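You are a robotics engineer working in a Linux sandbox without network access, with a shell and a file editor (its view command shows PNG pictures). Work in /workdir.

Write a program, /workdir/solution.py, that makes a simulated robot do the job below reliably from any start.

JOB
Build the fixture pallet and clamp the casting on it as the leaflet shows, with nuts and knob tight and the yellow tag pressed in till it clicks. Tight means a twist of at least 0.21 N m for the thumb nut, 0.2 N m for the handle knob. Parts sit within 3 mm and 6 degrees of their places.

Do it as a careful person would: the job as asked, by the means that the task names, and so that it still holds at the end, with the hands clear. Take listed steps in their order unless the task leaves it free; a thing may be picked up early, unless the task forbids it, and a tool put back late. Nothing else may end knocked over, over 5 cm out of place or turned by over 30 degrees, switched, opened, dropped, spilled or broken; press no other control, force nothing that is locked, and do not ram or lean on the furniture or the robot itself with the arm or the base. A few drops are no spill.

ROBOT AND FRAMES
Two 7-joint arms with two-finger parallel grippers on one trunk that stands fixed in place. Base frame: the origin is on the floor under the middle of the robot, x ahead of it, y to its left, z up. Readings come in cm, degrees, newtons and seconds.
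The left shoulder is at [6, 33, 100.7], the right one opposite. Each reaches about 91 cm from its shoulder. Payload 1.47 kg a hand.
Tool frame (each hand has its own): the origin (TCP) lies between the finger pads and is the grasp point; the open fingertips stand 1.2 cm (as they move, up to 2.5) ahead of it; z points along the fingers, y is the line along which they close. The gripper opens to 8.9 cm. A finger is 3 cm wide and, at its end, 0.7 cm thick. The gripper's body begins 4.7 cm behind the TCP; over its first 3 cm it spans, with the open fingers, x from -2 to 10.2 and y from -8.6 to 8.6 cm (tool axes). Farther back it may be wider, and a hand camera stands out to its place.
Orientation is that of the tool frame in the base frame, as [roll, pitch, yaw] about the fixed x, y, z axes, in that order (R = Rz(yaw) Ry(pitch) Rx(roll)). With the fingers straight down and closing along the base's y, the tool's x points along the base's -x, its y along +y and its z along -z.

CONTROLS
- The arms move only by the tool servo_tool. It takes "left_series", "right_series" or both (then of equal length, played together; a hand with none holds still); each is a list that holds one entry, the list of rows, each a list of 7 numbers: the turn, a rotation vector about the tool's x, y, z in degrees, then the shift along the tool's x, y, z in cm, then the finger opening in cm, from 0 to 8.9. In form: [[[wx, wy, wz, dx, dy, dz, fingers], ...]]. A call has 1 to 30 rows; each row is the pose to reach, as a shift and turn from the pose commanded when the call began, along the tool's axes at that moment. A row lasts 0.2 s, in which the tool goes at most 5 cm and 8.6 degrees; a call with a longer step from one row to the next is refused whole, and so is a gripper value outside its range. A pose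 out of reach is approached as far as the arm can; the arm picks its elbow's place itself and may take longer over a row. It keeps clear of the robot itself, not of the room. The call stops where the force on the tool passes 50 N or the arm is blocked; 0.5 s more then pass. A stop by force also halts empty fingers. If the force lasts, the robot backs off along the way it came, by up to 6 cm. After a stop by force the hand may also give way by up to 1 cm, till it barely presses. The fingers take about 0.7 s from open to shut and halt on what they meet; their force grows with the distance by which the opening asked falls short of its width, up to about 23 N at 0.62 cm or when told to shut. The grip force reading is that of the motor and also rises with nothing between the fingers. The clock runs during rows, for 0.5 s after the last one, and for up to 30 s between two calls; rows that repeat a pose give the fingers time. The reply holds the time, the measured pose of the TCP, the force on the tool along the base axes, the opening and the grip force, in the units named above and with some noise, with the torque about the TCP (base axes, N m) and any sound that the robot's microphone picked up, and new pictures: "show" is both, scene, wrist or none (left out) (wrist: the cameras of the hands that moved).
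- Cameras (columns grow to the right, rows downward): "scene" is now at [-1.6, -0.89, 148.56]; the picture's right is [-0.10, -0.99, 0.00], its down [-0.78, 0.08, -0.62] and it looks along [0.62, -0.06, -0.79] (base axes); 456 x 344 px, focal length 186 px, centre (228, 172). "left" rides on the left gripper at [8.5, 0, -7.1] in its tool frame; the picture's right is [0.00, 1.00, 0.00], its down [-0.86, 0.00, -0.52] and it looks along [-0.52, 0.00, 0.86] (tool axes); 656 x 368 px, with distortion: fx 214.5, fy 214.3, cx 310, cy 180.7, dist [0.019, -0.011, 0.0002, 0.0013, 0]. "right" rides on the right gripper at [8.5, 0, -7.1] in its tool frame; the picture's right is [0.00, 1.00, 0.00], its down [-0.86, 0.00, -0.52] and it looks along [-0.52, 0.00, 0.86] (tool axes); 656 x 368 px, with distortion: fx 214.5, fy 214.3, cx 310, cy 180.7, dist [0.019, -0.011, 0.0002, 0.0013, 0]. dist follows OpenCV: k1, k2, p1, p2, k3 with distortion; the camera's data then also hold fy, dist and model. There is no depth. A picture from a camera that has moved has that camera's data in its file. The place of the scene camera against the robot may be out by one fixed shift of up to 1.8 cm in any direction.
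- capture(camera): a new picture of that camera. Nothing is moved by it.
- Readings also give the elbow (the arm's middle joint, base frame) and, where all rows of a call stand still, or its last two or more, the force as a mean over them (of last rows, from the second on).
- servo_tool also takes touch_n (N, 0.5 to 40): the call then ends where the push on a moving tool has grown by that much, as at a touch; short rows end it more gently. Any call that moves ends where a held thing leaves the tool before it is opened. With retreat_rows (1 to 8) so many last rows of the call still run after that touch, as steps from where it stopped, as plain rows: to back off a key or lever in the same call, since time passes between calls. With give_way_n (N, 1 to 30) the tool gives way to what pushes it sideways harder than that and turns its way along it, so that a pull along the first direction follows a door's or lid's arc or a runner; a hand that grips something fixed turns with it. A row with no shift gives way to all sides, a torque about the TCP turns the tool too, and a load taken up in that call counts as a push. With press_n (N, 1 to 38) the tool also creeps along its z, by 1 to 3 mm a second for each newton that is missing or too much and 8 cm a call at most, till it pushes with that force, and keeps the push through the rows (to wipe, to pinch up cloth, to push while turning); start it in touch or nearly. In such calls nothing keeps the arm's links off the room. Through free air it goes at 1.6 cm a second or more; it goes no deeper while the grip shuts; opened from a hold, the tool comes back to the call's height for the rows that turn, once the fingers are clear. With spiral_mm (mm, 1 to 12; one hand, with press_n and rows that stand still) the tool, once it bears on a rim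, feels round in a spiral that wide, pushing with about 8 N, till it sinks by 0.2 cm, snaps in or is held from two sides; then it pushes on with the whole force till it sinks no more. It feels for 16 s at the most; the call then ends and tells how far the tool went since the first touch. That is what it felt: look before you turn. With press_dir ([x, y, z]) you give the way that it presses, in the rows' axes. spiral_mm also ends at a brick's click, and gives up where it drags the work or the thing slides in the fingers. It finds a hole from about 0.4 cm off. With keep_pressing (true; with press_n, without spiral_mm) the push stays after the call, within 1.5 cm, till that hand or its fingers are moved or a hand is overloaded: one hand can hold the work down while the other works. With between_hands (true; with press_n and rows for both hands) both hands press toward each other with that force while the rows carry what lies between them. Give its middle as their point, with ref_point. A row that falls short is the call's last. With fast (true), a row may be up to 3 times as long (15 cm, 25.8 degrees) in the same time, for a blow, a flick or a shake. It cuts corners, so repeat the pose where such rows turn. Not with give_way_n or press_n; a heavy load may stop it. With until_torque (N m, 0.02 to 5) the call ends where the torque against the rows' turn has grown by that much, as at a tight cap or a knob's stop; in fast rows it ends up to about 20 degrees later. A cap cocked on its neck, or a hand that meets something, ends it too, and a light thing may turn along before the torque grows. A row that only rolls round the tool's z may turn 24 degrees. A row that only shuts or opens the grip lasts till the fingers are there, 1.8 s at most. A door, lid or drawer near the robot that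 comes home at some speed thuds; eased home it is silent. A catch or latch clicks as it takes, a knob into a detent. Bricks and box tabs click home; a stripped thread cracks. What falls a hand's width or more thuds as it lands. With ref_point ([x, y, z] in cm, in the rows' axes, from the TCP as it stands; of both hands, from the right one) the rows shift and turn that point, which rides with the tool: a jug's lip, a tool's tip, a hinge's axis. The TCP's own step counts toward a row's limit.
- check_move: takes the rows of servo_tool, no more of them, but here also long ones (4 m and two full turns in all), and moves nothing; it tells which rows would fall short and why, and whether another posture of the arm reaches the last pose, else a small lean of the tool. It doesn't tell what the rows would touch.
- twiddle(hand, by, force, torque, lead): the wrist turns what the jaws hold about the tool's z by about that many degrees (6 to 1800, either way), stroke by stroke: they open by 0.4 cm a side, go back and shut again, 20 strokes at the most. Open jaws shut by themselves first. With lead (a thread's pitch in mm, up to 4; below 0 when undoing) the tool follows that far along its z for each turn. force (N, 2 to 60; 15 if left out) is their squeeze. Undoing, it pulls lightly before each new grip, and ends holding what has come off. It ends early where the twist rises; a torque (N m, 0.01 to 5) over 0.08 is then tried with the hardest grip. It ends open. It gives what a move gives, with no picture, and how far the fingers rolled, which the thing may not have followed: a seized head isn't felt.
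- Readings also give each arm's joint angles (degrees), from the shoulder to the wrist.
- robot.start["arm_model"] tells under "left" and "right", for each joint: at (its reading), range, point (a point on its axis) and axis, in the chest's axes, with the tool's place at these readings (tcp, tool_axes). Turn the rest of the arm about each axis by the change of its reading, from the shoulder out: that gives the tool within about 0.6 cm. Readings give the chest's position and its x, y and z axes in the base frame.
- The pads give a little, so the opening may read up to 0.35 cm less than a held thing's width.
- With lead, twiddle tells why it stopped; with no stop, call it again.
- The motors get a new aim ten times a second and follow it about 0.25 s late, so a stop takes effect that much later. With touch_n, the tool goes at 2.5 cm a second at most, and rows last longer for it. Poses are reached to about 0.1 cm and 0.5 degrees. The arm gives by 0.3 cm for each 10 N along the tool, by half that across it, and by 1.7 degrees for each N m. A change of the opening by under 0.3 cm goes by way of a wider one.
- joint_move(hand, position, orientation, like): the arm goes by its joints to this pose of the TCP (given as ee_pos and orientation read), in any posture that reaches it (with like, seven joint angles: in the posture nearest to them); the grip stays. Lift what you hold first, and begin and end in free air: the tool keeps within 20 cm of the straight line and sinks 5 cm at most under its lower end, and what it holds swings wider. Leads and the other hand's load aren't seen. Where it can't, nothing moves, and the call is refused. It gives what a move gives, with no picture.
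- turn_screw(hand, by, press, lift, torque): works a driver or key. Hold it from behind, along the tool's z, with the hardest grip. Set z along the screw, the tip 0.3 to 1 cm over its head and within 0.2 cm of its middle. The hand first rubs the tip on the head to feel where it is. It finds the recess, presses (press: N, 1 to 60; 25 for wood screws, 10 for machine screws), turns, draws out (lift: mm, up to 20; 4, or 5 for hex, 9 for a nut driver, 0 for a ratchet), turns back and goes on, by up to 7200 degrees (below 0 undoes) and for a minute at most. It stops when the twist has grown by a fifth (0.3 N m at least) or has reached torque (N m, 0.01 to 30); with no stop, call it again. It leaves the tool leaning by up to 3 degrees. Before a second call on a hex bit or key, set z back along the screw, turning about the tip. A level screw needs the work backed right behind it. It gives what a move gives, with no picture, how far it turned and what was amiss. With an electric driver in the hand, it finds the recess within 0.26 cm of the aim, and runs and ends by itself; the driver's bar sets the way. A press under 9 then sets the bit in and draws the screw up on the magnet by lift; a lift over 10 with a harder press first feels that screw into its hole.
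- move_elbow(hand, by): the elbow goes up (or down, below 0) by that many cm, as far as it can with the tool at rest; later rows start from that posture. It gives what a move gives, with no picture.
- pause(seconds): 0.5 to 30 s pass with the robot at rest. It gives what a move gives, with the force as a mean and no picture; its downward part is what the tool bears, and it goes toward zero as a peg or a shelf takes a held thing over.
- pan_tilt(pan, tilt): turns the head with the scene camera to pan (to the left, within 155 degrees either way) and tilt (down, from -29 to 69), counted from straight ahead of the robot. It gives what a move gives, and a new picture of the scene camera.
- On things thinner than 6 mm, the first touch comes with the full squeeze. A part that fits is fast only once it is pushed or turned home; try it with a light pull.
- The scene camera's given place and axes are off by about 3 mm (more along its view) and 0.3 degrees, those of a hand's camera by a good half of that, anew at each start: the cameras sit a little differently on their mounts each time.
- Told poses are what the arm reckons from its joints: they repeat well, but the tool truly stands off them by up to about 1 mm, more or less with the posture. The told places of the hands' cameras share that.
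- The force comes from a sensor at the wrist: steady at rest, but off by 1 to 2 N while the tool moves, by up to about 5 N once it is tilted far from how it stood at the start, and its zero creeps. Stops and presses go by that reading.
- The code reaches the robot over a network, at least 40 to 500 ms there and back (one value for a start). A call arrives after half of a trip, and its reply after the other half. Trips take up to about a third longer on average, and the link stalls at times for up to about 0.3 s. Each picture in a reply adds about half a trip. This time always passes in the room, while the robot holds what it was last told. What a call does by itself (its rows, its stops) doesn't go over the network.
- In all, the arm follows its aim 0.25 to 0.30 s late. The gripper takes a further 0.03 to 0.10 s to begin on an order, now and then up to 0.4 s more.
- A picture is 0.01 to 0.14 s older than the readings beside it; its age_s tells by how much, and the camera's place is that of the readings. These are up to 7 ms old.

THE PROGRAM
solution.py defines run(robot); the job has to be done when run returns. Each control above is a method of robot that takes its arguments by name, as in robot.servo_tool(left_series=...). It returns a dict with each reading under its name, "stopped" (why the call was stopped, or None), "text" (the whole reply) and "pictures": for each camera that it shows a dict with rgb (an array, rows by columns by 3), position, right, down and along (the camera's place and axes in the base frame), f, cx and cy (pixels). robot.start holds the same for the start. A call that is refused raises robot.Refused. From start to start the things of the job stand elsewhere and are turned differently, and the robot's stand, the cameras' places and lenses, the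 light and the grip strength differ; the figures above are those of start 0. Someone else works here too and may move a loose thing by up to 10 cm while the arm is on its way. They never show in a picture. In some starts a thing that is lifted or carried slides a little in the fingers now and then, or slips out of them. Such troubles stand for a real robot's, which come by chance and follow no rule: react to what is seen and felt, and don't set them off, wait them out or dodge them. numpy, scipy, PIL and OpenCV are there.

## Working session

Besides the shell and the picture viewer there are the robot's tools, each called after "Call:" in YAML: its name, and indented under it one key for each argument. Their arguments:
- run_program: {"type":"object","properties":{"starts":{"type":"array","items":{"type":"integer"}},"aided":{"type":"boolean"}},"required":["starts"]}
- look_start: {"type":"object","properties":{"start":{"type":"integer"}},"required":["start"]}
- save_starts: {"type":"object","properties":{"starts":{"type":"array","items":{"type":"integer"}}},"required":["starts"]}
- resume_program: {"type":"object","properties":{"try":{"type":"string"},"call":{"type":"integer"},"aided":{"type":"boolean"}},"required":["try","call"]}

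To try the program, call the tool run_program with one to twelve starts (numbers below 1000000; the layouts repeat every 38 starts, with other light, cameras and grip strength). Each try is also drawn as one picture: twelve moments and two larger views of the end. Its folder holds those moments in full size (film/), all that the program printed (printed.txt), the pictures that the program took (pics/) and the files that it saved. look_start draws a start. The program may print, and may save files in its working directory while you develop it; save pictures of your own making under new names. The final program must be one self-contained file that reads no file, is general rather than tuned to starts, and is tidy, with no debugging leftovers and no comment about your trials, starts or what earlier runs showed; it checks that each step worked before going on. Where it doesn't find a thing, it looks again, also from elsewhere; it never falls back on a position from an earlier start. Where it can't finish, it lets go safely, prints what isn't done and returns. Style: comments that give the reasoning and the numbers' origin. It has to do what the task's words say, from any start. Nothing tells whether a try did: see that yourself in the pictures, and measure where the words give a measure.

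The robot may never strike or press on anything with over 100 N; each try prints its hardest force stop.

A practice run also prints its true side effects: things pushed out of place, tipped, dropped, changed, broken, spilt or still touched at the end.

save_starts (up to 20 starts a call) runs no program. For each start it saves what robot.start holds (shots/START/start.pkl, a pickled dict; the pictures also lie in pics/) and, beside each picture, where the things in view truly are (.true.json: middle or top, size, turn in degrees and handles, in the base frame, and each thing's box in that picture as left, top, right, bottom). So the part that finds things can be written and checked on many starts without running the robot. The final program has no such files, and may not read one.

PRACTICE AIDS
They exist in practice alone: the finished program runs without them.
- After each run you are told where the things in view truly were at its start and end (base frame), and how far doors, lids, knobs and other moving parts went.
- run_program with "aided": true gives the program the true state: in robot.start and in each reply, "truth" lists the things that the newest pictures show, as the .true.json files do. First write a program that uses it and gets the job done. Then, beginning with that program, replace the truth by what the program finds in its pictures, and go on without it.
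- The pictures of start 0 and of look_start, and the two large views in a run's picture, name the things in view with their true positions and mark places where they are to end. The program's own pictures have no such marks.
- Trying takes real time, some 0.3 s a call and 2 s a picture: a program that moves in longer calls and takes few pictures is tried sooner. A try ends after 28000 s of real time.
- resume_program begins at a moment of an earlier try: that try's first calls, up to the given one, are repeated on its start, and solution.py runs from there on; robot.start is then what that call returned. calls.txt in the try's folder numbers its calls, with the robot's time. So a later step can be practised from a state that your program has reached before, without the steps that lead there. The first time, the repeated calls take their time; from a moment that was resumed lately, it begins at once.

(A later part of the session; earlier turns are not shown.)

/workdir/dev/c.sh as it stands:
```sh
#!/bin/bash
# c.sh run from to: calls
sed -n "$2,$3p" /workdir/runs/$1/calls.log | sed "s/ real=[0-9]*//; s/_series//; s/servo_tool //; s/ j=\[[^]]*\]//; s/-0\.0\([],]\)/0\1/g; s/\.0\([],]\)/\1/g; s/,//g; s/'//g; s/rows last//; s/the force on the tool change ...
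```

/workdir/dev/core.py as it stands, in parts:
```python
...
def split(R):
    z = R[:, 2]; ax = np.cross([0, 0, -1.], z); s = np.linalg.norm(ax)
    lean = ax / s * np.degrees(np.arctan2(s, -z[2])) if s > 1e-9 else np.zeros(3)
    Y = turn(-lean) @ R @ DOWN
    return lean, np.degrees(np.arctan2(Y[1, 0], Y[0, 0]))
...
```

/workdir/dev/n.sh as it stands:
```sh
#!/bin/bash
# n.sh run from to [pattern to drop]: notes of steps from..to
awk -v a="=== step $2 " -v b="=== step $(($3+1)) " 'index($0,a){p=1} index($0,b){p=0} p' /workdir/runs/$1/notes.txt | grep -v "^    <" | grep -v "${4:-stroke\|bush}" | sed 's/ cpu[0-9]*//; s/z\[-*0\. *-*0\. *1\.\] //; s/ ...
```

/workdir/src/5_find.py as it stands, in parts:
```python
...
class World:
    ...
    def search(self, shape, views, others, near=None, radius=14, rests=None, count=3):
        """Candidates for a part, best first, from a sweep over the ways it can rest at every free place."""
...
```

```bash
cd /workdir && dev/n.sh 013_start12 0 3 | head -120
```

```text
[11 37s] === step 0 post real 73
[11 37s] plan <post [35.54 13.63 77.3 ] yaw 0 m0.80> left cost 0.7 True lean 15->15 w 2.1 hold [0.21 0 2.47] goal [65.43 10.04 79.4 ]
[13 63s] snap0 post look 0.78 was 0.80 [ 0.03 -0.03 0 ]
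[13 63s] plan <post [35.57 13.6 77.3 ] yaw 0 m0.80> left cost 0.4 True lean 15->15 w 2.1 hold [0.21 0 2.47] goal [65.43 10.04 79.4 ]
[16 69s] gripped 2.08 [-0.03 0.02 0 ]
[16 69s] snap1 post hold 0.44 [ 0.11 0 0 ] 0.38 0.44 [ 0.11 0 0 ] 0.0 0.58 [-0.12 0 0.07] 1.7
[19 79s] snap2 post hold 0.22 [0 0 0.] 0.22 0.26 [ 0 0 0.06] 0.0 0.33 [-0.43 0 0.35] -2.7
[21 83s] peck [0 0.] left 0.03 of 1.10 [ 0.03 -0.04] [-1.1 0.6 1.7]
[24 87s] snap3 post seated 0.59 [-0.22 -0.08 0.24] 0.0
[24 87s] fitted post 0.03 0.24
[24 87s] === step 1 post real 116
[24 87s] plan <post [ 46.69 -42.39 77.3 ] yaw 0 m0.79> right cost 0.6 True lean 15->15 w 2.1 hold [0.21 0 0.97] goal [65.43 2.04 79.4 ]
[26 98s] snap4 post look 0.74 was 0.79 [-0.02 -0.01 0 ]
[26 98s] plan <post [ 46.67 -42.39 77.3 ] yaw 0 m0.79> right cost 0.4 True lean 15->15 w 2.1 hold [0.21 0 0.97] goal [65.43 2.04 79.4 ]
[30 106s] gripped 2.08 [ 0 -0.02 0.08]
[30 106s] snap5 post hold 0.64 [-0.13 0 0.1 ] 0.23 0.25 [-0.04 0 0 ] 0.0 0.64 [-0.13 0 0.1 ] 0.9
[32 113s] snap6 post hold 0.30 [0 0 0.] 0.3 0.34 [0 0 0.03] 0.0 0.4 [ 0.13 0 -0.03] 0.7
[35 118s] peck [0 0.] left 1.20 of 1.10 [0.14 0.03] [-0.2 -0.1 0.1]
[38 122s] peck [-0.04 -0.07] left 1.01 of 1.10 [ 0.01 -0.16] [-0.5 -0.8 -0.8]
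[41 126s] peck [ 0.04 -0.07] left 0.99 of 1.10 [-0.01 -0.15] [-0.6 -1.2 -1.3]
[44 130s] peck [ 0.08 0 ] left 1.11 of 1.10 [ 0.08 -0.1 ] [-0.4 -0.8 -1.1]
[47 134s] peck [0.04 0.07] left 1.19 of 1.10 [0.09 0.04] [ 0.2 -0.2 -0.2]
[50 139s] peck [-0.04 0.07] left 1.18 of 1.10 [0.02 0.04] [ 0.2 -0.1 0.2]
[54 144s] peck [-0.08 0 ] left 0.12 of 1.10 [-0.04 -0.22] [-0.4 0.3 -0.6]
[57 149s] snap7 post seated 0.67 [-0.06 -0.02 0.04] 0.0
[57 149s] fitted post 0.12 0.04
[57 149s] === step 2 post real 181
[57 149s] plan <post [ 60.94 -45.29 77.3 ] yaw 0 m0.77> right cost 0.3 True lean 0->0 w 2.1 hold [0 0 1.9] goal [50.63 10.04 79.4 ]
[58 154s] snap8 post look 0.38 was 0.77 [-0.08 -0.06 0 ]
[59 158s] second look <post [ 60.88 -45.36 77.3 ] yaw 0 m0.46>
[59 158s] snap9 post second 0.46
[59 158s] snap10 post second 0.46
[59 158s] plan <post [ 60.88 -45.36 77.3 ] yaw 0 m0.46> right cost 0.0 True lean 0->0 w 2.1 hold [0 0 2.2] goal [50.63 10.04 79.4 ]
[63 166s] gripped 2.08 [-0.04 0.03 0.09]
[63 166s] snap11 post hold 0.61 [-0.15 0 0.15] 0.42 0.43 [ 0.02 0 0 ] 0.0 0.61 [-0.15 0 0.15] -1.5
[65 173s] snap12 post hold 0.31 [0 0 0.1] 0.15 0.31 [0 0 0.1] 0.0 0.34 [-0.03 0 0.18] -0.9
[68 178s] peck [0 0.] left 0.26 of 1.10 [ 0.02 -0.06] [0.2 0 0.2]
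[72 184s] snap13 post seated 0.41 [-0.01 -0.14 0.17] 0.0
[72 184s] fitted post 0.25 0.17
[72 184s] === step 3 post real 214
[72 184s] plan <post [ 74.85 -40.5 77.3 ] yaw 0 m0.59> right cost 0.9 True lean 15->15 w 2.1 hold [0.39 0 2.17] goal [50.63 2.04 79.4 ]
[73 190s] snap14 post look 0.42 was 0.59 [0.02 0.03 0 ]
[73 190s] plan <post [ 74.87 -40.47 77.3 ] yaw 0 m0.59> right cost 0.6 True lean 15->15 w 2.1 hold [0.39 0 2.17] goal [50.63 2.04 79.4 ]
[76 196s] gripped 2.08 [-0.04 0.06 0.06]
[76 196s] snap15 post hold 0.56 [-0.44 0 0.43] 0.37 0.41 [-0.09 0 0 ] 0.0 0.56 [-0.44 0 0.43] 1.8
[78 204s] snap16 post hold 0.33 [ 0 0 -0.07] 0.15 0.33 [ 0 0 -0.07] 0.0 0.41 [ 0.24 0 -0.22] -2.2
[80 207s] peck [0 0.] left 1.48 of 1.10 [0.05 0.04] [ 1.1 0.3 -0.5]
[83 211s] peck [ 0.02 -0.08] left 1.47 of 1.10 [ 0.13 -0.08] [0.6 0 0 ]
[86 215s] peck [ 0.08 -0.02] left 1.48 of 1.10 [ 0.15 -0.04] [ 0.8 0.4 -0.2]
[89 219s] peck [0.06 0.06] left 1.49 of 1.10 [0.16 0.07] [ 1. 0.2 -0.3]
[92 223s] peck [-0.02 0.08] left 1.48 of 1.10 [0.07 0.03] [ 0.9 0.3 -0.3]
[95 227s] peck [-0.08 0.02] left 1.47 of 1.10 [0.02 0.04] [ 0.7 0.2 -0.4]
[98 231s] peck [-0.06 -0.06] left 1.46 of 1.10 [ 0.06 -0.05] [ 0.6 0.1 -0.5]
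[101 235s] peck [ 0.04 -0.15] left 1.48 of 1.10 [ 0.14 -0.15] [0.4 0.1 0.3]
[104 239s] peck [ 0.11 -0.11] left 1.46 of 1.10 [ 0.15 -0.13] [ 0.7 -0.1 -0.4]
[107 243s] peck [ 0.15 -0.04] left 1.47 of 1.10 [ 0.23 -0.09] [ 1.1 0.2 -0.3]
[110 247s] peck [0.15 0.04] left 1.47 of 1.10 [0.27 0.05] [0.6 0.2 0.2]
[113 251s] peck [0.11 0.11] left 1.47 of 1.10 [0.18 0.11] [ 0.8 -0.1 -0.2]
[116 255s] peck [0.04 0.15] left 1.50 of 1.10 [0.14 0.19] [ 1.1 0.2 -0.1]
[119 259s] peck [-0.04 0.15] left 1.47 of 1.10 [0.07 0.21] [ 1.2 0.1 -0.5]
[122 263s] peck [-0.11 0.11] left 1.45 of 1.10 [0.01 0.07] [ 0.9 -0.1 -0.3]
[125 267s] peck [-0.15 0.04] left 1.45 of 1.10 [-0.01 0.01] [ 0.9 -0.1 -0.4]
[128 271s] peck [-0.15 -0.04] left 1.50 of 1.10 [-0.03 -0.03] [ 1.2 0.4 -0.6]
[131 275s] peck [-0.11 -0.11] left 1.46 of 1.10 [ 0.01 -0.14] [ 0.6 0.3 -0.2]
[134 279s] peck [-0.04 -0.15] left 1.45 of 1.10 [ 0.08 -0.18] [ 1.2 0.1 -0.4]
[137 283s] peck [ 0.06 -0.23] left 1.25 of 1.10 [ 0.19 -0.4 ] [ 0.4 -0.3 -0.5]
[140 287s] peck [ 0.14 -0.2 ] left 1.30 of 1.10 [ 0.21 -0.36] [ 0.5 -1.5 -1.7]
[143 291s] peck [ 0.2 -0.14] left 1.45 of 1.10 [ 0.26 -0.2 ] [ 0.6 0.6 -0.4]
[146 295s] peck [ 0.23 -0.06] left 1.48 of 1.10 [ 0.33 -0.09] [0.8 0.5 0.1]
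[149 299s] peck [0.24 0.02] left 1.48 of 1.10 [0.34 0 ] [1. 0.4 0 ]
[152 303s] peck [0.22 0.1 ] left 1.49 of 1.10 [0.3 0 ] [0.6 0.3 0.2]
[155 307s] peck [0.17 0.17] left 1.48 of 1.10 [0.26 0.12] [1. 0.4 0.1]
[158 311s] peck [0.1 0.22] left 1.49 of 1.10 [0.2 0.15] [0.9 0.4 0.2]
[161 315s] peck [0.02 0.24] left 1.47 of 1.10 [0.1 0.22] [ 0.9 0.4 -0.2]
[164 319s] peck [-0.06 0.23] left 1.48 of 1.10 [0.01 0.23] [0.9 0.2 0.2]
[167 323s] peck [-0.14 0.2 ] left 1.50 of 1.10 [-0.04 0.18] [ 1.2 0.3 -0.1]
[170 327s] peck [-0.2 0.14] left 1.47 of 1.10 [-0.11 0.17] [ 0.9 0.7 -0.3]
[173 332s] peck [-0.23 0.06] left 1.46 of 1.10 [-0.12 0.02] [ 1. 0.3 -0.1]
[176 335s] peck [-0.24 -0.02] left 1.46 of 1.10 [-0.14 -0.01] [ 1. 0.5 -0.1]
[179 339s] peck [-0.22 -0.1 ] left 1.45 of 1.10 [-0.13 -0.1 ] [0.5 0 0 ]
[182 344s] peck [-0.17 -0.17] left 1.45 of 1.10 [-0.08 -0.17] [ 0.7 0.2 -0.2]
[185 348s] peck [-0.1 -0.22] left 1.46 of 1.10 [ 0.01 -0.22] [0.5 0.8 0 ]
[188 352s] peck [-0.02 -0.24] left 1.34 of 1.10 [ 0.07 -0.29] [ 1.1 -1.1 0.5]
[188 352s] MISHAP the post does not go in
[192 359s] snap17 post hold 0.44 [0 0 0.07] 0.3 0.44 [0 0 0.07] 0.0 0.53 [ 0.3 0 -0.16] -2.3
[199 369s] plan <post [ 43.43 -15.57 78.9 ] yaw 104 m0.59> right cost 0.4 True lean 0->0 w 2.1 hold [-0.6 0 2.2] goal [50.63 2.04 79.4 ]
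[200 372s] snap18 post look 0.43 was 0.59 [-0.15 0.4 0 ]
[200 372s] plan <post [ 43.29 -15.16 78.9 ] yaw 104 m0.59> right cost 0.3 True lean 0->0 w 2.1 hold [-0.6 0 2.2] goal [50.63 2.04 79.4 ]
[204 379s] gripped 2.08 [ 0.05 0.02 -0.02]
[204 379s] snap19 post hold 0.31 [0 0 0.] 0.31 0.33 [ 0.03 0 0 ] 0.0 0.41 [-0.96 0 1.16] -7.4
[206 388s] snap20 post hold 0.65 [ 0.05 0 -0.03] 0.4 0.49 [0 0 0.05] 0.0 0.65 [ 0.05 0 -0.03] 1.5
[208 391s] peck [0 0.] left -0.00 of 1.10 [-0.01 0.03] [-0.2 1.1 0.1]
[211 396s] snap21 post seated 0.50 [0.09 0.07 0.1 ] 0.0
[211 396s] fitted post -0.00 0.10
```

```bash
cd /workdir && grep -l "spiral" runs/*/solution.py runs/*/printed.txt runs/*/calls.txt dev/*.py 2>/dev/null; for r in runs/009* runs/010* runs/007* runs/006*; do echo $r; ls $r; grep -i -h "spiral" $r/printed.txt $r/*.log $r/calls.txt 2>/dev/null | cut -c1-600 | head -12; done
```

```text
runs/009_start14/solution.py
runs/009_start14
calls.txt
film
film.png
pics
printed.txt
solution.py
runs/010_start14
calls.txt
film
film.png
pics
printed.txt
solution.py
runs/007_start14
calls.txt
film
film.png
pics
printed.txt
solution.py
runs/006_start14
calls.txt
film
film.png
pics
printed.txt
solution.py
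```

```bash
cd /workdir && cat runs/013_start12/calls.txt | head -20 | cut -c1-250; dev/c.sh 013_start12 11 24; dev/c.sh 013_start12 301 359
```

```text
1 5.5 s servo_tool
2 6.8 s pan_tilt
3 9.0 s servo_tool
4 11.3 s servo_tool
5 14.0 s servo_tool
6 16.4 s servo_tool
7 20.5 s servo_tool
8 26.0 s servo_tool
9 28.8 s servo_tool
10 31.9 s servo_tool
11 37.4 s servo_tool
12 59.4 s servo_tool
13 62.8 s servo_tool
14 65.0 s servo_tool
15 67.9 s servo_tool
16 69.0 s servo_tool
17 70.7 s servo_tool
18 77.5 s servo_tool
19 78.9 s servo_tool
20 80.7 s servo_tool
11 t=37.4 {left: 22 [0.9 24.77 -5.4 22.47 9.12 2.98 8.9] right_series: 22rows last [0.31 -0.5 -154.36 12.88 -1.3 0 8.9] show: wrist} p=[58.56 39.89 92.89] o=[179.6 -24.6 7.5] F=[-0.1 0.4 0.3] T=[-0.08 -0.02 -0.
12 t=59.4 {right: 20 [-0.12 0.21 120.5 -28.48 -40.69 -11.95 8.9]} p=[35.96 -45.98 107.97] o=[179.9 0 -0.1] F=[0.1 0.2 -0.1] T=[-0.03 0.01 0] gap=8.88 
13 t=62.8 {left: 13 [1.02 -39.52 -7.76 -26.12 23 -4.74 8.9] show: wrist} p=[36.1 13.73 86.28] o=[-179.8 14.7 15.2] F=[0 0.4 0.4] T=[-0.05 0 0.02] gap=8.88 
14 t=65.0 {left: 4 [-0.15 -0.3 0.19 0.4 -0.01 1.87 3.5]} p=[35.99 13.77 84.38] o=[-179.9 15.3 15.1] F=[0.5 0.4 0.2] T=[-0.06 0.07 0.02] gap=3.52 
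15 t=67.9 {left: 10 [0 0 0 1.21 0.01 4.43 3.5] touch_n: 7} p=[36.03 13.75 79.78] o=[-179.9 15.2 15.1] F=[0.3 -0.1 0.1] T=[0.03 0.05 0] gap=3.52 
16 t=69.0 {left: 1 [0 0 0 0 0 0 0] show: wrist} p=[36.03 13.76 79.79] o=[-179.9 15.2 15.1] F=[0.7 0.1 0.1] T=[0 0.08 0.01] gap=2.08 
17 t=70.7 {left: 3 [0 0 0 -0.4 0 -1.45 0]} p=[36.03 13.75 81.34] o=[-179.9 15.2 15.2] F=[0.3 0.5 -1.2] T=[-0.07 0.02 0.02] gap=2.08 
18 t=77.5 {left: 30 [43.01 0.18 159.48 23.74 11.4 -15.09 0]} p=[64.96 9.61 89.79] o=[-179.6 15.1 -150] F=[0.2 0.2 -1.1] T=[-0.05 0.03 -0.02] gap=2.08 
19 t=78.9 {left: 3 [0 0 0 0.82 0 3.07 0] show: wrist} p=[64.9 9.69 86.51] o=[-179.7 15 -150] F=[-0.3 0.3 -1.3] T=[-0.06 -0.04 -0.03] gap=2.08 
20 t=80.7 {left: 4 [-0.3 0 0 0.74 0.1 3.09 0]} p=[64.94 9.81 83.38] o=[179.9 15.2 -150.1] F=[0 0.2 -1.6] T=[-0.05 -0.02 -0.02] gap=2.08 
21 t=82.7 {left: 6 [0 0 0 0.41 0 1.53 0] touch_n: 5} p=[64.96 9.76 81.91] o=[179.9 15.2 -150.1] F=[-1.1 0.6 1.7] T=[-0.04 0.01 -0.01] gap=2.08 
22 t=83.9 {left: 1 [0 0 0 0 0 0 2.88]} p=[64.93 9.77 81.73] o=[179.9 15.3 -150.1] F=[0 0.4 0.2] T=[-0.07 0 -0.03] gap=2.92 
23 t=85.7 {left: 5 [0 0 0 -2.9 0.02 -10.67 2.88]} p=[64.91 9.86 92.83] o=[179.9 15.2 -150.1] F=[0.2 0.3 0.2] T=[-0.04 0.02 -0.02] gap=2.92 
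24 t=87.1 {left: 1 [0 0 0 0 0 0 8.9] show: wrist} p=[64.91 9.82 92.87] o=[179.9 15.3 -150.1] F=[0.1 0.1 0.1] T=[-0.01 0 -0.01] gap=8.88 
301 t=575.4 {left: 1 [0 0 0 0 0 0 8.9] show: wrist} p=[58.03 6.09 90.04] o=[180 -0.1 -150.1] F=[-0.1 0.3 0.1] T=[-0.03 -0.01 -0.01] gap=8.88 
302 t=581.7 {left: 23 [0.13 -0.03 -150.1 -0.79 45.58 -18.01 8.9]} p=[36.01 46.02 108.03] o=[-180 -0.1 -0.1] F=[0.1 -0.2 0.3] T=[0.04 0.01 0.01] gap=8.88 
303 t=585.8 {right: 16 [-1.74 15.18 15.05 36.72 -27.93 21.53 8.9] show: wrist} p=[72.67 -17.99 86.39] o=[-180 -15.1 -14.9] F=[0.7 0.9 -1.3] T=[-0.14 0.04 -0.06] gap=8.88 
304 t=588.4 {right: 7 [-0.03 -0.1 0.1 -1.79 0.11 6.93 4.15]} p=[72.69 -18.15 79.21] o=[-180 -15 -14.9] F=[0.6 0.8 -1.3] T=[-0.12 0.03 -0.06] gap=4.12 
305 t=590.2 {right: 5 [0 0 0 -0.6 0 2.25 4.15] touch_n: 7} p=[72.74 -18.14 76.93] o=[-180 -15.1 -14.9] F=[0.5 0.8 -1.2] T=[-0.14 0.02 -0.06] gap=4.12 
306 t=591.8 {right: 1 [0 0 0 0 0 0 0] show: wrist} p=[72.72 -18.16 76.9] o=[-180 -15 -14.9] F=[0.3 0.6 -1.1] T=[-0.1 0.01 -0.04] gap=2.71 
307 t=593.5 {right: 3 [0 0 0 0.39 0 -1.45 0]} p=[72.75 -18.16 78.41] o=[-180 -15.1 -14.9] F=[0.6 0.9 -1.9] T=[-0.15 0.02 -0.07] gap=2.71 
308 t=599.1 {right: 24 [31.13 -0.06 -115.79 -16.22 -19.63 -18.53 0] show: wrist} p=[58.13 6.14 92.16] o=[-179.6 -15.2 104.6] F=[-0.2 1.9 -0.8] T=[-0.24 -0.03 -0.01] gap=2.71 
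309 t=600.9 {right: 4 [-0.3 -0.2 -0.39 -0.83 -0.12 2.97 0]} p=[57.99 6.03 89] o=[-180 -15.1 105.2] F=[-0.6 1.4 -0.3] T=[-0.19 -0.08 -0.03] gap=2.71 
310 t=602.6 {right: 5 [0 0 0 -0.34 0 1.26 0] touch_n: 5} p=[58 6.05 88.31] o=[-180 -15.1 105.2] F=[-0.5 1.3 0.1] T=[-0.21 -0.02 -0.03] gap=2.71 STOP 5: touch; the commanded pose now lies on the rows line as far
311 t=604.1 {right: 3 [0 0 0 -0.14 0.01 0.59 0] touch_n: 5} p=[57.99 6.05 88.31] o=[179.8 -15 105.2] F=[-0.2 1.7 -0.2] T=[-0.17 -0.06 -0.03] gap=2.71 STOP 3: touch; the commanded pose now lies on the rows line 
312 t=605.2 {right: 1 [0 0 0 -0.03 0 0.13 0]} p=[57.99 6.05 88.31] o=[179.8 -15 105.2] F=[-1.1 1.2 1.5] T=[-0.21 -0.05 -0.03] gap=2.71 
313 t=610.4 {right: 22 [-45.37 0 168.15 -0.08 0.03 0.03 0] until_torque: 0.15} p=[58.01 5.96 88.27] o=[-179.9 -15.5 -69] F=[-0.5 0.6 1.8] T=[-0.17 0.11 -0.06] gap=2.71 
314 t=611.6 {right: 2 [-4.12 0 15.29 0 0.01 0.01 0] until_torque: 0.15} p=[58 5.96 88.27] o=[-179.9 -15.3 -85.1] F=[-0.2 1.3 1.4] T=[-0.17 0.18 -0.07] gap=2.71 
315 t=612.6 {right: 1 [0 0 0 0.03 0 -0.13 0]} p=[58 5.96 88.27] o=[-179.9 -15.3 -85.1] F=[1 1.9 -0.3] T=[-0.18 0.13 -0.09] gap=2.71 
316 t=613.6 {right: 1 [0 0 0 0.06 0 -0.21 0]} p=[58 5.96 88.27] o=[-179.9 -15.3 -85] F=[1.6 2.3 -5] T=[-0.17 0.07 -0.1] gap=2.71 
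317 t=614.6 {right: 1 [0 0 0 -0.06 0 0.21 0]} p=[58 5.96 88.27] o=[-179.9 -15.3 -85] F=[0.1 1.3 -2.9] T=[-0.19 0.15 -0.11] gap=2.71 
318 t=615.8 {right: 1 [0 0 0 0 0 0 3.51]} p=[58.01 5.96 88.29] o=[-179.9 -15.3 -85] F=[1 1.2 -0.8] T=[-0.18 0.13 -0.07] gap=3.52 
319 t=621.9 {right: 26 [15.52 -0.69 -174.94 0.86 0 -3.25 3.55]} p=[58.03 6.08 91.62] o=[179.6 5.2 91] F=[0.1 1.1 -1.1] T=[-0.15 0.02 -0.03] gap=3.55 
320 t=625.8 {right: 15 [-3.67 4.39 -89.31 0.18 -0.02 1.84 3.55]} p=[58.02 6.06 89.77] o=[179.9 0.3 -179.9] F=[0.2 1.2 -0.6] T=[-0.17 0.04 -0.03] gap=3.52 
321 t=626.8 {right: 1 [0.1 0.3 0.1 0.02 -0.06 -0.03 3.55]} p=[58.01 5.96 89.77] o=[179.9 -0.2 -179.8] F=[0.1 1.2 -0.4] T=[-0.16 0.01 -0.03] gap=3.52 
322 t=628.4 {right: 4 [0 0 0 -0.01 0 1.97 3.55] touch_n: 7} p=[58.04 5.98 87.84] o=[179.9 -0.2 -179.9] F=[0.1 1.2 -0.3] T=[-0.17 0.01 -0.03] gap=3.52 
323 t=629.5 {right: 1 [0 0 0 0 0 0 0]} p=[58.03 5.99 87.85] o=[179.9 -0.2 -179.8] F=[-0.1 0.9 -0.7] T=[-0.13 -0.02 -0.02] gap=2.71 
324 t=633.8 {right: 13 [0 0 300 0 0 0 0] until_torque: 0.12} p=[58.03 6.02 87.78] o=[180 0.1 -120.3] F=[0.6 1.5 -0.5] T=[-0.1 -0.04 -0.05] gap=2.71 
325 t=635.7 {right: 1 [0 0 0 0 0 0 3.55]} p=[58.04 6 87.83] o=[180 0.1 -120.2] F=[0.1 1.4 -0.4] T=[-0.2 0 -0.03] gap=3.52 
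326 t=639.1 {right: 13 [0 0 -300 0 0 0 3.55]} p=[58.05 5.96 87.78] o=[-180 -0.1 180] F=[0.1 1.4 -1] T=[-0.2 0.01 -0.02] gap=3.52 
327 t=640.1 {right: 1 [0 0 0 0 0 0.09 3.55]} p=[58.01 5.97 87.69] o=[180 -0.1 179.8] F=[0.1 1.4 -0.3] T=[-0.2 0.01 -0.03] gap=3.52 
328 t=641.3 {right: 1 [0 0 0 0 0 0 0]} p=[58.01 5.99 87.69] o=[180 -0.1 179.8] F=[0.3 1.4 -0.5] T=[-0.1 0 -0.02] gap=2.71 
329 t=645.5 {right: 13 [0 0 300 0 0 0 0] until_torque: 0.12} p=[58.01 5.96 87.6] o=[180 0.1 -120] F=[0.6 1.5 -2.7] T=[-0.13 -0.02 -0.05] gap=2.71 
330 t=647.4 {right: 1 [0 0 0 0 0 0 3.55]} p=[58.03 5.98 87.72] o=[180 0.1 -120] F=[0.1 1.2 -0.2] T=[-0.18 0.01 -0.03] gap=3.52 
331 t=650.9 {right: 13 [0 0 -300 0 0 0 3.55]} p=[58.02 5.99 87.8] o=[180 -0.2 -180] F=[0.6 1.2 -0.1] T=[-0.16 0.08 -0.03] gap=3.52 
332 t=651.9 {right: 1 [0 0 0 0 0 0.09 3.55]} p=[58.01 5.97 87.65] o=[-179.9 -0.2 179.9] F=[0 1.6 -0.7] T=[-0.23 -0.01 -0.03] gap=3.52 
333 t=653.2 {right: 1 [0 0 0 0 0 0 0]} p=[58.02 5.99 87.66] o=[180 -0.2 179.9] F=[0.4 1.6 -0.3] T=[-0.16 0.02 -0.02] gap=2.71 
334 t=656.9 {right: 13 [0 0 300 0 0 0 0] until_torque: 0.12} p=[58.02 6.02 87.57] o=[180 0.1 -120] F=[0.4 1.7 -0.5] T=[-0.2 -0.01 0] gap=2.71 
335 t=658.1 {right: 1 [0 0 0 0 0 0 3.55]} p=[58.03 6.03 87.68] o=[180 0.1 -120] F=[0 0.9 -0.7] T=[-0.12 -0.01 -0.03] gap=3.52 
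336 t=661.5 {right: 13 [0 0 -300 0 0 0 3.55]} p=[58.06 6.08 87.69] o=[180 0 -179.6] F=[0.2 1.1 -0.5] T=[-0.15 0.02 -0.04] gap=3.52 
337 t=662.5 {right: 1 [0 0 0 0 0 0.09 3.55]} p=[58.05 6.01 87.58] o=[180 0 -179.9] F=[0 1.3 -0.4] T=[-0.18 -0.01 -0.01] gap=3.52 
338 t=663.7 {right: 1 [0 0 0 0 0 0 0]} p=[58.05 5.99 87.58] o=[180 0 -179.9] F=[0 0.7 -0.1] T=[-0.19 0.02 -0.01] gap=2.71 
339 t=667.2 {right: 13 [0 0 300 0 0 0 0] until_torque: 0.12} p=[58.02 6.01 87.47] o=[180 0.1 -120] F=[1.7 2.1 -0.3] T=[-0.17 0.05 0.01] gap=2.71 
340 t=668.4 {right: 1 [0 0 0 0 0 0 3.55]} p=[58.06 6.03 87.61] o=[179.9 0 -120] F=[0.1 1.7 -0.5] T=[-0.26 0 -0.02] gap=3.52 
341 t=671.8 {right: 13 [0 0 -300 0 0 0 3.55]} p=[58.08 5.95 87.61] o=[-179.9 -0.2 -179.7] F=[0.3 1.3 -0.3] T=[-0.19 0.03 -0.03] gap=3.52 
342 t=672.7 {right: 1 [0 0 0 0 0 0.09 3.55]} p=[58.04 5.96 87.45] o=[-179.9 -0.3 -180] F=[-0.1 1.5 -0.5] T=[-0.22 -0.02 -0.02] gap=3.52 
343 t=673.9 {right: 1 [0 0 0 0 0 0 0]} p=[58.04 5.99 87.45] o=[-179.9 -0.3 -180] F=[-0.1 1.4 -0.2] T=[-0.18 -0.02 -0.02] gap=2.71 
344 t=678.1 {right: 13 [0 0 300 0 0 0 0] until_torque: 0.12} p=[58.04 6.01 87.37] o=[-180 0.1 -120] F=[0.4 2 -0.3] T=[-0.21 -0.04 -0.05] gap=2.71 
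345 t=680.1 {right: 1 [0 0 0 0 0 0 3.55]} p=[58.05 6 87.45] o=[-180 0 -119.9] F=[0 1.7 -0.5] T=[-0.25 -0.01 -0.02] gap=3.52 
346 t=683.5 {right: 13 [0 0 -300 0 0 0 3.55]} p=[58 5.95 87.44] o=[-179.8 0.1 -179.7] F=[0 1.2 -0.6] T=[-0.17 -0.01 -0.01] gap=3.52 
347 t=684.5 {right: 1 [0 0 0 0 0 0.09 3.55]} p=[57.94 5.97 87.33] o=[-179.9 0.1 180] F=[-0.1 1.5 -0.4] T=[-0.22 -0.01 -0.02] gap=3.52 
348 t=685.9 {right: 1 [0 0 0 0 0 0 0]} p=[58.06 6 87.37] o=[-179.9 -0.1 180] F=[2.4 2.2 -0.6] T=[-0.21 0.07 -0.01] gap=2.71 
349 t=690.2 {right: 13 [0 0 300 0 0 0 0] until_torque: 0.12} p=[58.05 6.01 87.27] o=[179.9 0 -120.1] F=[0.7 2.1 -2.6] T=[-0.13 0.02 -0.05] gap=2.71 
350 t=692.4 {right: 1 [0 0 0 0 0 0 3.55]} p=[58.03 6.02 87.36] o=[179.8 0 -120.1] F=[0.1 1.3 -0.5] T=[-0.19 0.01 -0.02] gap=3.52 
351 t=695.8 {right: 13 [0 0 -300 0 0 0 3.55]} p=[57.93 6.05 87.37] o=[179.8 0 179.9] F=[-0.4 1.1 -0.1] T=[-0.15 -0.04 -0.03] gap=3.52 
352 t=696.8 {right: 1 [0 0 0 0 0 0.03 3.55]} p=[57.97 6 87.36] o=[179.9 -0.1 179.8] F=[0.2 1.3 -0.4] T=[-0.19 0.04 -0.02] gap=3.52 
353 t=698.0 {right: 1 [0 0 0 0 0 0 0]} p=[57.97 5.98 87.38] o=[179.9 -0.1 179.8] F=[-0.3 0.5 -0.1] T=[-0.22 0.03 -0.02] gap=2.71 
354 t=700.6 {right: 13 [0 0 300 0 0 0 0] until_torque: 0.12} p=[57.97 5.98 87.3] o=[179.9 0.1 -0.3] F=[-0.8 1.8 -0.5] T=[-0.15 0.02 -0.26] gap=2.71 STOP 10: the torque grew by the amount asked; the commanded po
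355 t=701.9 {right: 24 [0 0 120 0 0 0 0] until_torque: 0.3} p=[58.07 5.97 87.31] o=[180 0.2 -7.3] F=[0.6 1.8 -0.6] T=[-0.22 0 -0.26] gap=2.68 STOP 3: the torque grew by the amount asked; the commanded pose is n
356 t=703.1 {right: 24 [0 0 120 0 0 0 0] until_torque: 0.3} p=[58.05 5.97 87.3] o=[179.9 0.1 -10] F=[0.2 1.9 -0.5] T=[-0.28 0.03 -0.22] gap=2.71 STOP 3: the torque grew by the amount asked; the commanded pose i
357 t=704.3 {right: 1 [0 0 0 0 0 0 3.55]} p=[58.05 5.98 87.31] o=[179.9 0.1 -9.4] F=[0 1.3 -0.6] T=[-0.18 -0.01 -0.02] gap=3.52 
358 t=705.7 {right: 3 [0 0 0 0 0 -3.35 3.55]} p=[58.09 5.93 90.64] o=[-180 0.1 -9.4] F=[-0.2 1.2 -0.7] T=[-0.17 -0.04 -0.03] gap=3.52 
359 t=707.1 {right: 1 [0 0 0 0 0 0 8.9] show: wrist} p=[58.08 5.93 90.6] o=[179.9 0.1 -9.4] F=[0.1 1.4 -0.6] T=[-0.2 0 -0.02] gap=8.88 
```

```bash
cd /workdir && grep -n -B6 -A6 "spiral" runs/009_start14/solution.py | cut -c1-220 | head -60; cut -c1-420 runs/009_start14/printed.txt | head -70
```

```text
154-    pick(R, [35.3, -45.8], 180, 78.4, 2.2); sidelook(L, R, S)
155-    L.go([42, 35, 105], Rz(180) @ DOWN)
156-    z = 78.4 + 2.5 + 3.1 - 1.1
157-    place(R, P + [7.4, 4], 180, z, 2.2)
158-    pick(R, [44.8, -44.2], 180, 78.4, 2.2); place(R, P + [7.4, -4] + [.15, 0], 180, z, 2.2)
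159-    pick(R, [43.5, -5.7], 270, 78.4, 2.2); place(R, P + [-7.4, 4] + [.3, 0], 180, z, 2.2)
160:    pick(R, [30.4, -6.8], 180, 78.4, 2.2); place(R, P + [-7.4, -4] + [0, .3], 130, z, 2.2, spiral_mm=5)
161-    pick(R, tag, 180, 74.7, 2.4)
162-    L.go([42, 0, 98], Rz(-90) @ Ry(-50) @ DOWN); sidelook(L, R, S); L.go([42, 35, 105], Rz(180) @ DOWN)
163-    place(R, P + [-10.4, 6.2], 140, 74.7 + 2.5 + 3.1 - .6, 2.4, release=False)
164-    for f in (15, 22, 30):
165-        R.go(hold=4, press_n=f); show(f'press {f}', R)
166-    R.go(g=3.6); R.go([*R.p[:2], 93]); R.pic()
tag [ 30.46 -42.91]
grip: t=20.2 p=[ 35.35 -45.82  80.86] F=[-0.1  0.2  0. ] T=[-0.02 -0.02  0.  ] gap=2.08 grip=28.0 j7=-8.8 
side [ 42.04 -16.11 100.06] 2.08
over: t=34.0 p=[55.47 10.01 85.42] F=[ 0.4 -0.3 -2.3] T=[ 0.05  0.04 -0.01] gap=2.08 grip=27.7 j7=39.3 
touch (seat 82.90): t=36.2 p=[55.43 10.04 83.94] F=[ 0.2  0.2 -0.9] T=[ 0.04 -0.02 -0.01] gap=2.08 grip=28.4 j7=39.3 stopped in row 8 (right hand): the force on the tool changed by as much as was asked
press: t=37.6 p=[55.43 10.05 83.86] F=[-5.9 -4.4  7.1] T=[ 0.47 -0.45  0.06] gap=2.08 grip=28.4 j7=39.1 
SHORT right None [55.5  10.12 92.4 ] [55.43 10.05 93.  ] [43.3 40.5 -3.7 66.4  2.6 73.2 39.6] 
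grip: t=47.9 p=[ 44.73 -44.22  81.01] F=[ 0.1  0.  -0.2] T=[0.   0.03 0.  ] gap=2.11 grip=27.8 j7=-18.5 
over: t=54.1 p=[55.62  2.06 85.59] F=[ 0.6 -0.1 -0.2] T=[ 0.03  0.07 -0.01] gap=2.11 grip=27.6 j7=33.4 
touch (seat 82.90): t=56.0 p=[55.62  2.01 84.17] F=[ 0.4  0.4 -0.3] T=[0.   0.02 0.01] gap=2.11 grip=27.4 j7=33.3 stopped in row 6 (right hand): the force on the tool changed by as much as was asked
press: t=57.4 p=[55.66  2.07 84.17] F=[-1.8 -1.   6. ] T=[-0.07  0.08  0.  ] gap=2.08 grip=27.5 j7=33.4 
SHORT right None [55.61  2.04 92.48] [55.66  2.07 93.  ] [39.2 28.6 -5.1 85.3  2.6 66.  33.9] 
grip: t=68.2 p=[43.51 -5.71 80.97] F=[0.  0.3 0.1] T=[-0.05 -0.05  0.01] gap=2.08 grip=27.9 j7=-52.5 
over: t=74.7 p=[40.89 10.03 85.42] F=[ 0.6 -0.2 -1.4] T=[0.04 0.08 0.  ] gap=2.08 grip=27.8 j7=52.4 
touch (seat 82.90): t=76.7 p=[40.91  9.99 84.17] F=[-0.1  0.3  0. ] T=[-0.03  0.    0.01] gap=2.08 grip=28.3 j7=52.4 stopped in row 7 (right hand): the force on the tool changed by as much as was asked
press: t=78.1 p=[40.93 10.04 84.17] F=[-1.8 -1.9  6.5] T=[-0.16  0.07  0.  ] gap=2.08 grip=27.6 j7=52.5 
SHORT right None [40.94  9.99 92.45] [40.93 10.04 93.  ] [ 46.8  18.2   4.8 100.8  -1.9  61.2  52. ] 
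grip: t=88.6 p=[30.32 -6.71 80.93] F=[-0.2  0.5  0.2] T=[-0.02 -0.01  0.  ] gap=2.08 grip=27.8 j7=46.7 
over: t=94.1 p=[40.59  2.29 85.48] F=[-0.3  0.  -1.7] T=[ 0.01 -0.04  0.  ] gap=2.08 grip=27.7 j7=96.7 
touch (seat 82.90): t=96.2 p=[40.56  2.24 83.99] F=[-0.3 -1.6 -1.4] T=[-0.14 -0.01  0.  ] gap=2.08 grip=27.5 j7=97.0 stopped in row 7 (right hand): the force on the tool changed by as much as was asked
SHORT right stopped in row 4 (right hand): it sank and bears again, or is held from two sides; the commanded pose is now the measured one [40.23  2.84 83.42] [40.56  2.24 83.99] [ 40.6  16.8   5.9 118.4  -2.2  47.6  96.9] the right tool went since the first touch: [-0.42, 0.62, -0.51] | stopped in row 4 (right hand): it sank and bears again, or is held from two sides; the commanded pose is now the measured one
press: t=106.8 p=[40.23  2.84 83.42] F=[0.6 0.6 0.5] T=[ 0.01 -0.02  0.  ] gap=2.08 grip=27.9 j7=96.9 the right tool went since the first touch: [-0.42, 0.62, -0.51] | stopped in row 4 (right hand): it sank and bears again, or is held from two sides; the commanded pose is now the measured one
grip: t=116.7 p=[ 30.49 -42.92  77.15] F=[ 0.1  0.1 -0.3] T=[-0.01  0.02  0.  ] gap=0.0 grip=22.1 j7=1.3 
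side [ 41.99 -16.13  99.93] 0.0
over: t=135.1 p=[37.5  12.2  82.11] F=[-0.5 -0.3 -0.3] T=[ 0.05 -0.06  0.  ] gap=0.0 grip=22.5 j7=95.7 
touch (seat 79.70): t=136.7 p=[37.5  12.24 81.36] F=[-0.1  0.1  0.2] T=[0. 0. 0.] gap=0.0 grip=22.5 j7=95.8 stopped in row 5 (right hand): the force on the tool changed by as much as was asked
press: t=138.2 p=[37.56 12.16 80.22] F=[0. 0. 0.] T=[0.03 0.01 0.01] gap=0.0 grip=22.2 j7=95.7 
press 15: t=139.8 p=[37.61 12.25 79.62] F=[-3.3 -6.3 15.3] T=[-0.16  0.2   0.05] gap=0.0 grip=21.6 j7=95.6 
press 22: t=141.5 p=[37.61 12.25 79.62] F=[ -6.  -10.   22.3] T=[-0.21  0.2   0.05] gap=0.0 grip=21.8 j7=95.6 
press 30: t=143.1 p=[37.62 12.25 79.61] F=[ -8.3 -13.8  29.9] T=[-0.26  0.29  0.03] gap=0.0 grip=22.0 j7=95.6 
SHORT right None [37.57 12.18 91.38] [37.62 12.25 93.  ] [ 53.7  18.1   1.6 102.7  -0.8  59.1  95.5] 
grip: t=153.4 p=[ 65.39 -17.04  77.97] F=[-0.5  0.7  0.1] T=[-0.08 -0.05  0.  ] gap=1.8 grip=27.8 j7=13.0 
side [ 41.95 -15.98 100.08] 1.8
over: t=170.2 p=[58.6  -0.63 82.45] F=[ 0.1  0.1 -0.7] T=[-0.01  0.03  0.  ] gap=1.8 grip=28.5 j7=-21.8 
touch (seat 80.00): t=173.0 p=[58.52 -0.54 80.09] F=[-0.3 -0.1  0.4] T=[0.01 0.05 0.  ] gap=1.8 grip=27.6 j7=-21.6 stopped in row 10 (right hand): the force on the tool changed by as much as was asked
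press: t=174.4 p=[58.54 -0.53 80.09] F=[-3.9 -1.2  7.8] T=[-0.07  0.05 -0.01] gap=1.8 grip=27.7 j7=-21.6 
SHORT right None [58.54 -0.59 92.45] [58.54 -0.53 93.  ] [ 28.6  31.    4.1  81.6  -2.3  67.6 -21.9] 
grip: t=185.0 p=[ 58.11 -42.91  78.82] F=[0.1 0.2 0. ] T=[-0.02  0.    0.01] gap=3.53 grip=27.9 j7=-18.1 
over: t=192.3 p=[48.    5.97 91.43] F=[-0.1  0.  -1.5] T=[ 0.    0.   -0.01] gap=3.53 grip=28.3 j7=44.6 
touch (seat 82.05): t=198.5 p=[48.01  6.04 84.84] F=[-1.   1.  -1.3] T=[-0.03  0.    0.  ] gap=3.53 grip=27.4 j7=45.1 stopped in row 4 (right hand): the force on the tool changed by as much as was asked
press: t=199.9 p=[48.    6.05 83.54] F=[-1.   2.7 -1.7] T=[ 0.   -0.05  0.  ] gap=3.53 grip=27.6 j7=45.2 
grip: t=209.1 p=[30.86 24.28 78.18] F=[ 0.4 -0.3  1.5] T=[ 0.14 -0.03  0.  ] gap=3.41 grip=28.0 j7=12.8 
over: t=218.0 p=[48.12  5.97 90.52] F=[-0.4 -0.3 -2.8] T=[ 0.06 -0.06  0.  ] gap=3.41 grip=27.7 j7=37.1 
touch (seat 85.95): t=219.8 p=[48.19  5.98 89.57] F=[-0.2 -0.1 -2.4] T=[ 0.03 -0.03  0.  ] gap=3.41 grip=28.1 j7=37.4 stopped in row 6 (left hand): the force on the tool changed by as much as was asked
press: t=221.2 p=[48.18  5.98 89.51] F=[-4.3  2.4  6. ] T=[ 0.15  0.15 -0.01] gap=3.41 grip=28.4 j7=37.5 
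SHORT left None [48.15  6.07 94.49] [48.18  5.98 95.  ] [  8.5   7.7  25.4 112.2  -4.1  61.   35.9] 
grip: t=233.4 p=[ 65.74 -22.25  76.8 ] F=[0.  0.3 0.1] T=[-0.03  0.02  0.  ] gap=2.73 grip=27.5 j7=6.6 
side [ 41.99 -15.96 100.  ] 2.73
over: t=249.8 p=[48.02  6.02 89.34] F=[ 0.1  0.2 -0.7] T=[-0.03  0.01 -0.01] gap=2.73 grip=27.6 j7=44.9 
touch (seat 88.27): t=251.5 p=[47.97  6.09 88.22] F=[-0.1  2.3 -0.3] T=[-0.06 -0.03 -0.01] gap=2.73 grip=27.4 j7=45.1 stopped in row 5 (right hand): the force on the tool changed by as much as was asked
press: t=252.9 p=[47.97  6.1  88.22] F=[-3.   0.6  3.4] T=[-0.08  0.02 -0.03] gap=2.73 grip=27.9 j7=45.1 
```

```bash
cd /workdir && ls pics | head -30; ls runs/013_start12/film | head -20
```

```text
a.png
b.png
c.png
d.png
leaf0.png
leaf1.png
leaf2.png
scenes.png
00_0s.png
01_59s.png
02_113s.png
03_184s.png
04_284s.png
05_437s.png
06_718s.png
07_886s.png
08_1100s.png
09_1359s.png
10_1676s.png
11_1968s.png
```

```bash
cd /workdir && cat > dev/pk.py <<'EOF'
import sys,glob,re
for d in sorted(glob.glob(f'/workdir/runs/{sys.argv[1]}_start*')):
    step=None; cur=[]
    def flush():
        global cur
        if cur and (len(sys.argv)<3 or any(k in step for k in sys.argv[2:])): print(d[-7:],step,'of',ent,' '.join(cur))
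        cur=[]
    for l in open(d+'/notes.txt'):
        if '=== step' in l: flush(); step=' '.join(l.split('=== step')[1].split()[:-2])
        if 'gripped' in l: flush()
        m=re.search(r'insert peck \[(.*?)\] left (\S+) of (\S+) \[(.*?)\]',l)
        if m:
            x,y=map(float,m.group(4).split()); ent=m.group(3); cur.append(f'({x*100:.0f},{y*100:.0f}){(float(m.group(2))-float(ent))*100:.0f}')
    flush()
EOF
python dev/pk.py 013 | cut -c1-700
```

```text
start12 0 rest post of 1.10 (3,-4)-107
start12 1 rest post of 1.10 (14,3)10 (1,-16)-9 (-1,-15)-11 (8,-10)1 (9,4)9 (2,4)8 (-4,-22)-98
start12 2 rest post of 1.10 (2,-6)-84
start12 3 rest post of 1.10 (5,4)38 (13,-8)37 (15,-4)38 (16,7)39 (7,3)38 (2,4)37 (6,-5)36 (14,-15)38 (15,-13)36 (23,-9)37 (27,5)37 (18,11)37 (14,19)40 (7,21)37 (1,7)35 (-1,1)35 (-3,-3)40 (1,-14)36 (8,-18)35 (19,-40)15 (21,-36)20 (26,-20)35 (33,-9)38 (34,0)38 (30,0)39 (26,12)38 (20,15)39 (10,22)37 (1,23)38 (-4,18)40 (-11,17)37 (-12,2)36 (-14,-1)36 (-13,-10)35 (-8,-17)35 (1,-22)36 (7,-29)24
start12 3 rest post of 1.10 (-1,3)-110
start12 4 tag of 0.60 (0,6)-33 (1,2)-30 (12,15)-30 (5,20)-30 (-9,16)-36 (-5,6)-32 (0,0)-31 (13,-8)-27 (19,0)-27 (17,12)-28 (14,12)-29 (4,20)-31 (-1,20)-33 (-17,19)-45
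start12 5 datum ball of 1.10 (4,-7)-93
start12 6 centre pillar of 8.45 (-3,4)-842
start12 7 locating spigot of 3.85 (-3,0)-362
start12 8 thumb nut of 0.95 (-1,-3)-42
start12 9 handle block of 3.05 (0,8)-46
start12 10 handle knob of 0.85 (-9,-10)-38
start12 11 clamp sleeve of 11.55 (5,2)-1157
start12 12 clamp sleeve of 11.55 (-16,1)-298
start12 13 casting of 2.95 (5,-0)-291
start12 14 clamp finger of 2.65 (0,1)-260
start12 15 clamp finger of 2.65 (-0,-5)-272
start12 16 clamp washer of 1.65 (-1,-0)-169
start12 17 clamp washer of 1.65 (-6,1)-71 (5,-1)-62 (4,-4)-66 (-3,-4)-171
start12 18 thumb nut of 1.15 (1,3)-27
start12 19 thumb nut of 1.15 (-2,-16)-41
start23 0 rest post of 1.10 (8,7)-88
start23 1 rest post of 1.10 (11,1)-91
start23 2 rest post of 1.10 (3,-4)-103
start23 3 rest post of 1.10 (3,4)-121
start23 4 tag of 0.60 (1,-3)-17 (1,15)-5 (-1,-6)-18 (7,-14)-32 (8,-17)-63
start23 5 datum ball of 1.10 (0,1)-109
start23 6 centre pillar of 8.45 (0,-5)-846
start23 7 locating spigot of 3.85 (8,10)33 (1,8)27 (2,7)28 (6,6)28 (7,7)30 (2,10)27 (3,8)28 (3,7)24 (3,7)28 (3,6)30 (3,6)30 (6,5)32 (6,6)30 (6,10)28 (8,8)29 (6,8)28 (2,7)27 (1,12)26 (0,8)25 (2,9)27 (2,9)29 (6,11)31 (12,10)31 (11,9)30 (18,7)43 (40,11)72 (47,13)73 (44,25)68 (47,29)68 (34,31)63 (32,38)65 (33,36)66 (19,31)63 (8,14)25 (6,20)26 (8,17)25 (5,11)25
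start23 7 locating spigot of 3.85 (-5,6)-36 (-4,1)-383
start23 8 thumb nut of 0.95 (-1,5)-12 (4,12)-13
start23 9 handle block of 3.05 (-1,-6)-311
start23 10 handle knob of 0.85 (-5,-1)-20
start23 11 clamp sleeve of 11.55 (3,3)-1156
start23 12 clamp sleeve of 11.55 (-8,-1)-1158
_start4 0 rest post of 1.10 (6,14)-80
_start4 1 rest post of 1.10 (4,1)-104
_start4 2 rest post of 1.10 (10,-1)-108
_start4 3 rest post of 1.10 (-5,8)-107
_start4 4 tag of 0.60 (15,-7)17 (13,-9)19 (13,-5)19 (13,-5)19 (14,-7)19 (14,-10)18 (14,-11)19 (17,-12)16 (17,-6)15 (17,-2)17 (14,-5)17 (11,-7)17 (11,-7)16 (11,-7)16 (10,-11)18 (6,-13)18 (8,-14)18 (7,-17)19 (8,-14)16 (16,-15)19 (20,-11)18 (17,-9)18 (15,-4)17 (15,-2)17 (14,-4)18 (12,-3)19 (11,-3)19 (10,-6)16 (8,-8)16 (8,-13)18 (8,-15)17 (7,-14)17 (8,-16)17 (11,-17)17 (12,-15)18 (15,-12)18 (16,-11)18
_start8 0 rest post of 1.10 (-4,6)59 (5,16)58 (2,16)60 (-14,11)60 (-10,2)60 (-8,-5)60 (-3,-3)61 (3,14)59 (-4,13)60 (-11,17)59 (-21,19)62 (-24,7)61 (-28,0)61 (-36,-6)61 (-28,-20)61 (-18,-22)59 (-12,-19)62 (-5,-15)63 (5,-7)60 (6,7)60 (2,13)58 (-5,14)60 (-7,21)59 (-22,15)61 (-23,10)62 (-31,5)61 (-33,-2)62 (-38,-19)60 (-36,-22)61 (-30,-31)61 (-27,-33)60 (-13,-38)59 (-10,-35)59 (-5,-34)58 (2,-28)60 (-2,-19)56 (3,-12)58
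_start8 0 rest post of 1.10 (-0,10)-108
_start8 1 rest post of 1.10 (6,13)-104
_start8 2 rest post of 1.10 (3,7)37 (15,-15)-74
_start8 3 rest post of 1.10 (4,3)-12 (6,-7)-14 (5,-1)-13 (6,7)-14 (-4,6)-11 (-3,-5)-10 (3,-6)-10 (27,-18)-112
_start8 4 tag of 0.60 (1,3)-64
_start8 5 datum ball of 1.10 (5,5)-106
_start8 6 centre pillar of 8.45 (-13,26)-828
_start8 7 locating spigot of 3.85 (2,0)-378
_start8 8 thumb nut of 0.95 (3,8)-24
_start8 9 handle block of 3.05 (-0,1)-38 (15,0)-35 (16,1)-31 (10,11)-44
_start8 10 handle knob of 0.85 (1,1)-11 (5,4)-10 (1,4)-11 (-12,-2)-5 (-8,-11)1 (-3,-11)-4 (5,-7)-5 (12,1)-1 (8,4)-3 (-4,3)-5 (-9,4)2 (-11,-3)1 (-12,-9)3 (-11,-14)1 (-3,-12)-2 (-4,-13)-4 (3,-15)-7 (12,-8)-6 (10,-4)-5 (16,7)-12 (8,13)-10 (2,10)-12 (-4,14)-4 (-15,3)12 (-14,-2)15 (-19,-4)13 (-20,-9)13 (-24,-24)21 (-22,-15)14 (-16,-24)12 (-14,-24)7 (-6,-26)1 (-3,-23)0 (2,-15)-7 (4,-17)-5 (5,-15)-7 (3,-14)-9
_start8 10 handle knob of 0.85 (10,-7)-16
_start8 11 clamp sleeve of 11.55 (9,8)-1115
_start8 12 clamp sleeve of 11.55 (-1,6)-1162
_start8 13 casting of 2.95 (5,-3)-290
_start8 14 clamp finger of 2.65 (1,-1)-77
_start8 15 clamp finger of 2.65 (-3,3)-68
_start8 16 clamp washer of 1.65 (6,2)-175
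_start8 17 clamp washer of 1.65 (-1,1)-171
_start8 18 thumb nut of 1.15 (5,1)-40
_start8 18 thumb nut of 1.15 (6,1)-34
_start8 19 thumb nut of 1.15 (-2,-2)-39
```

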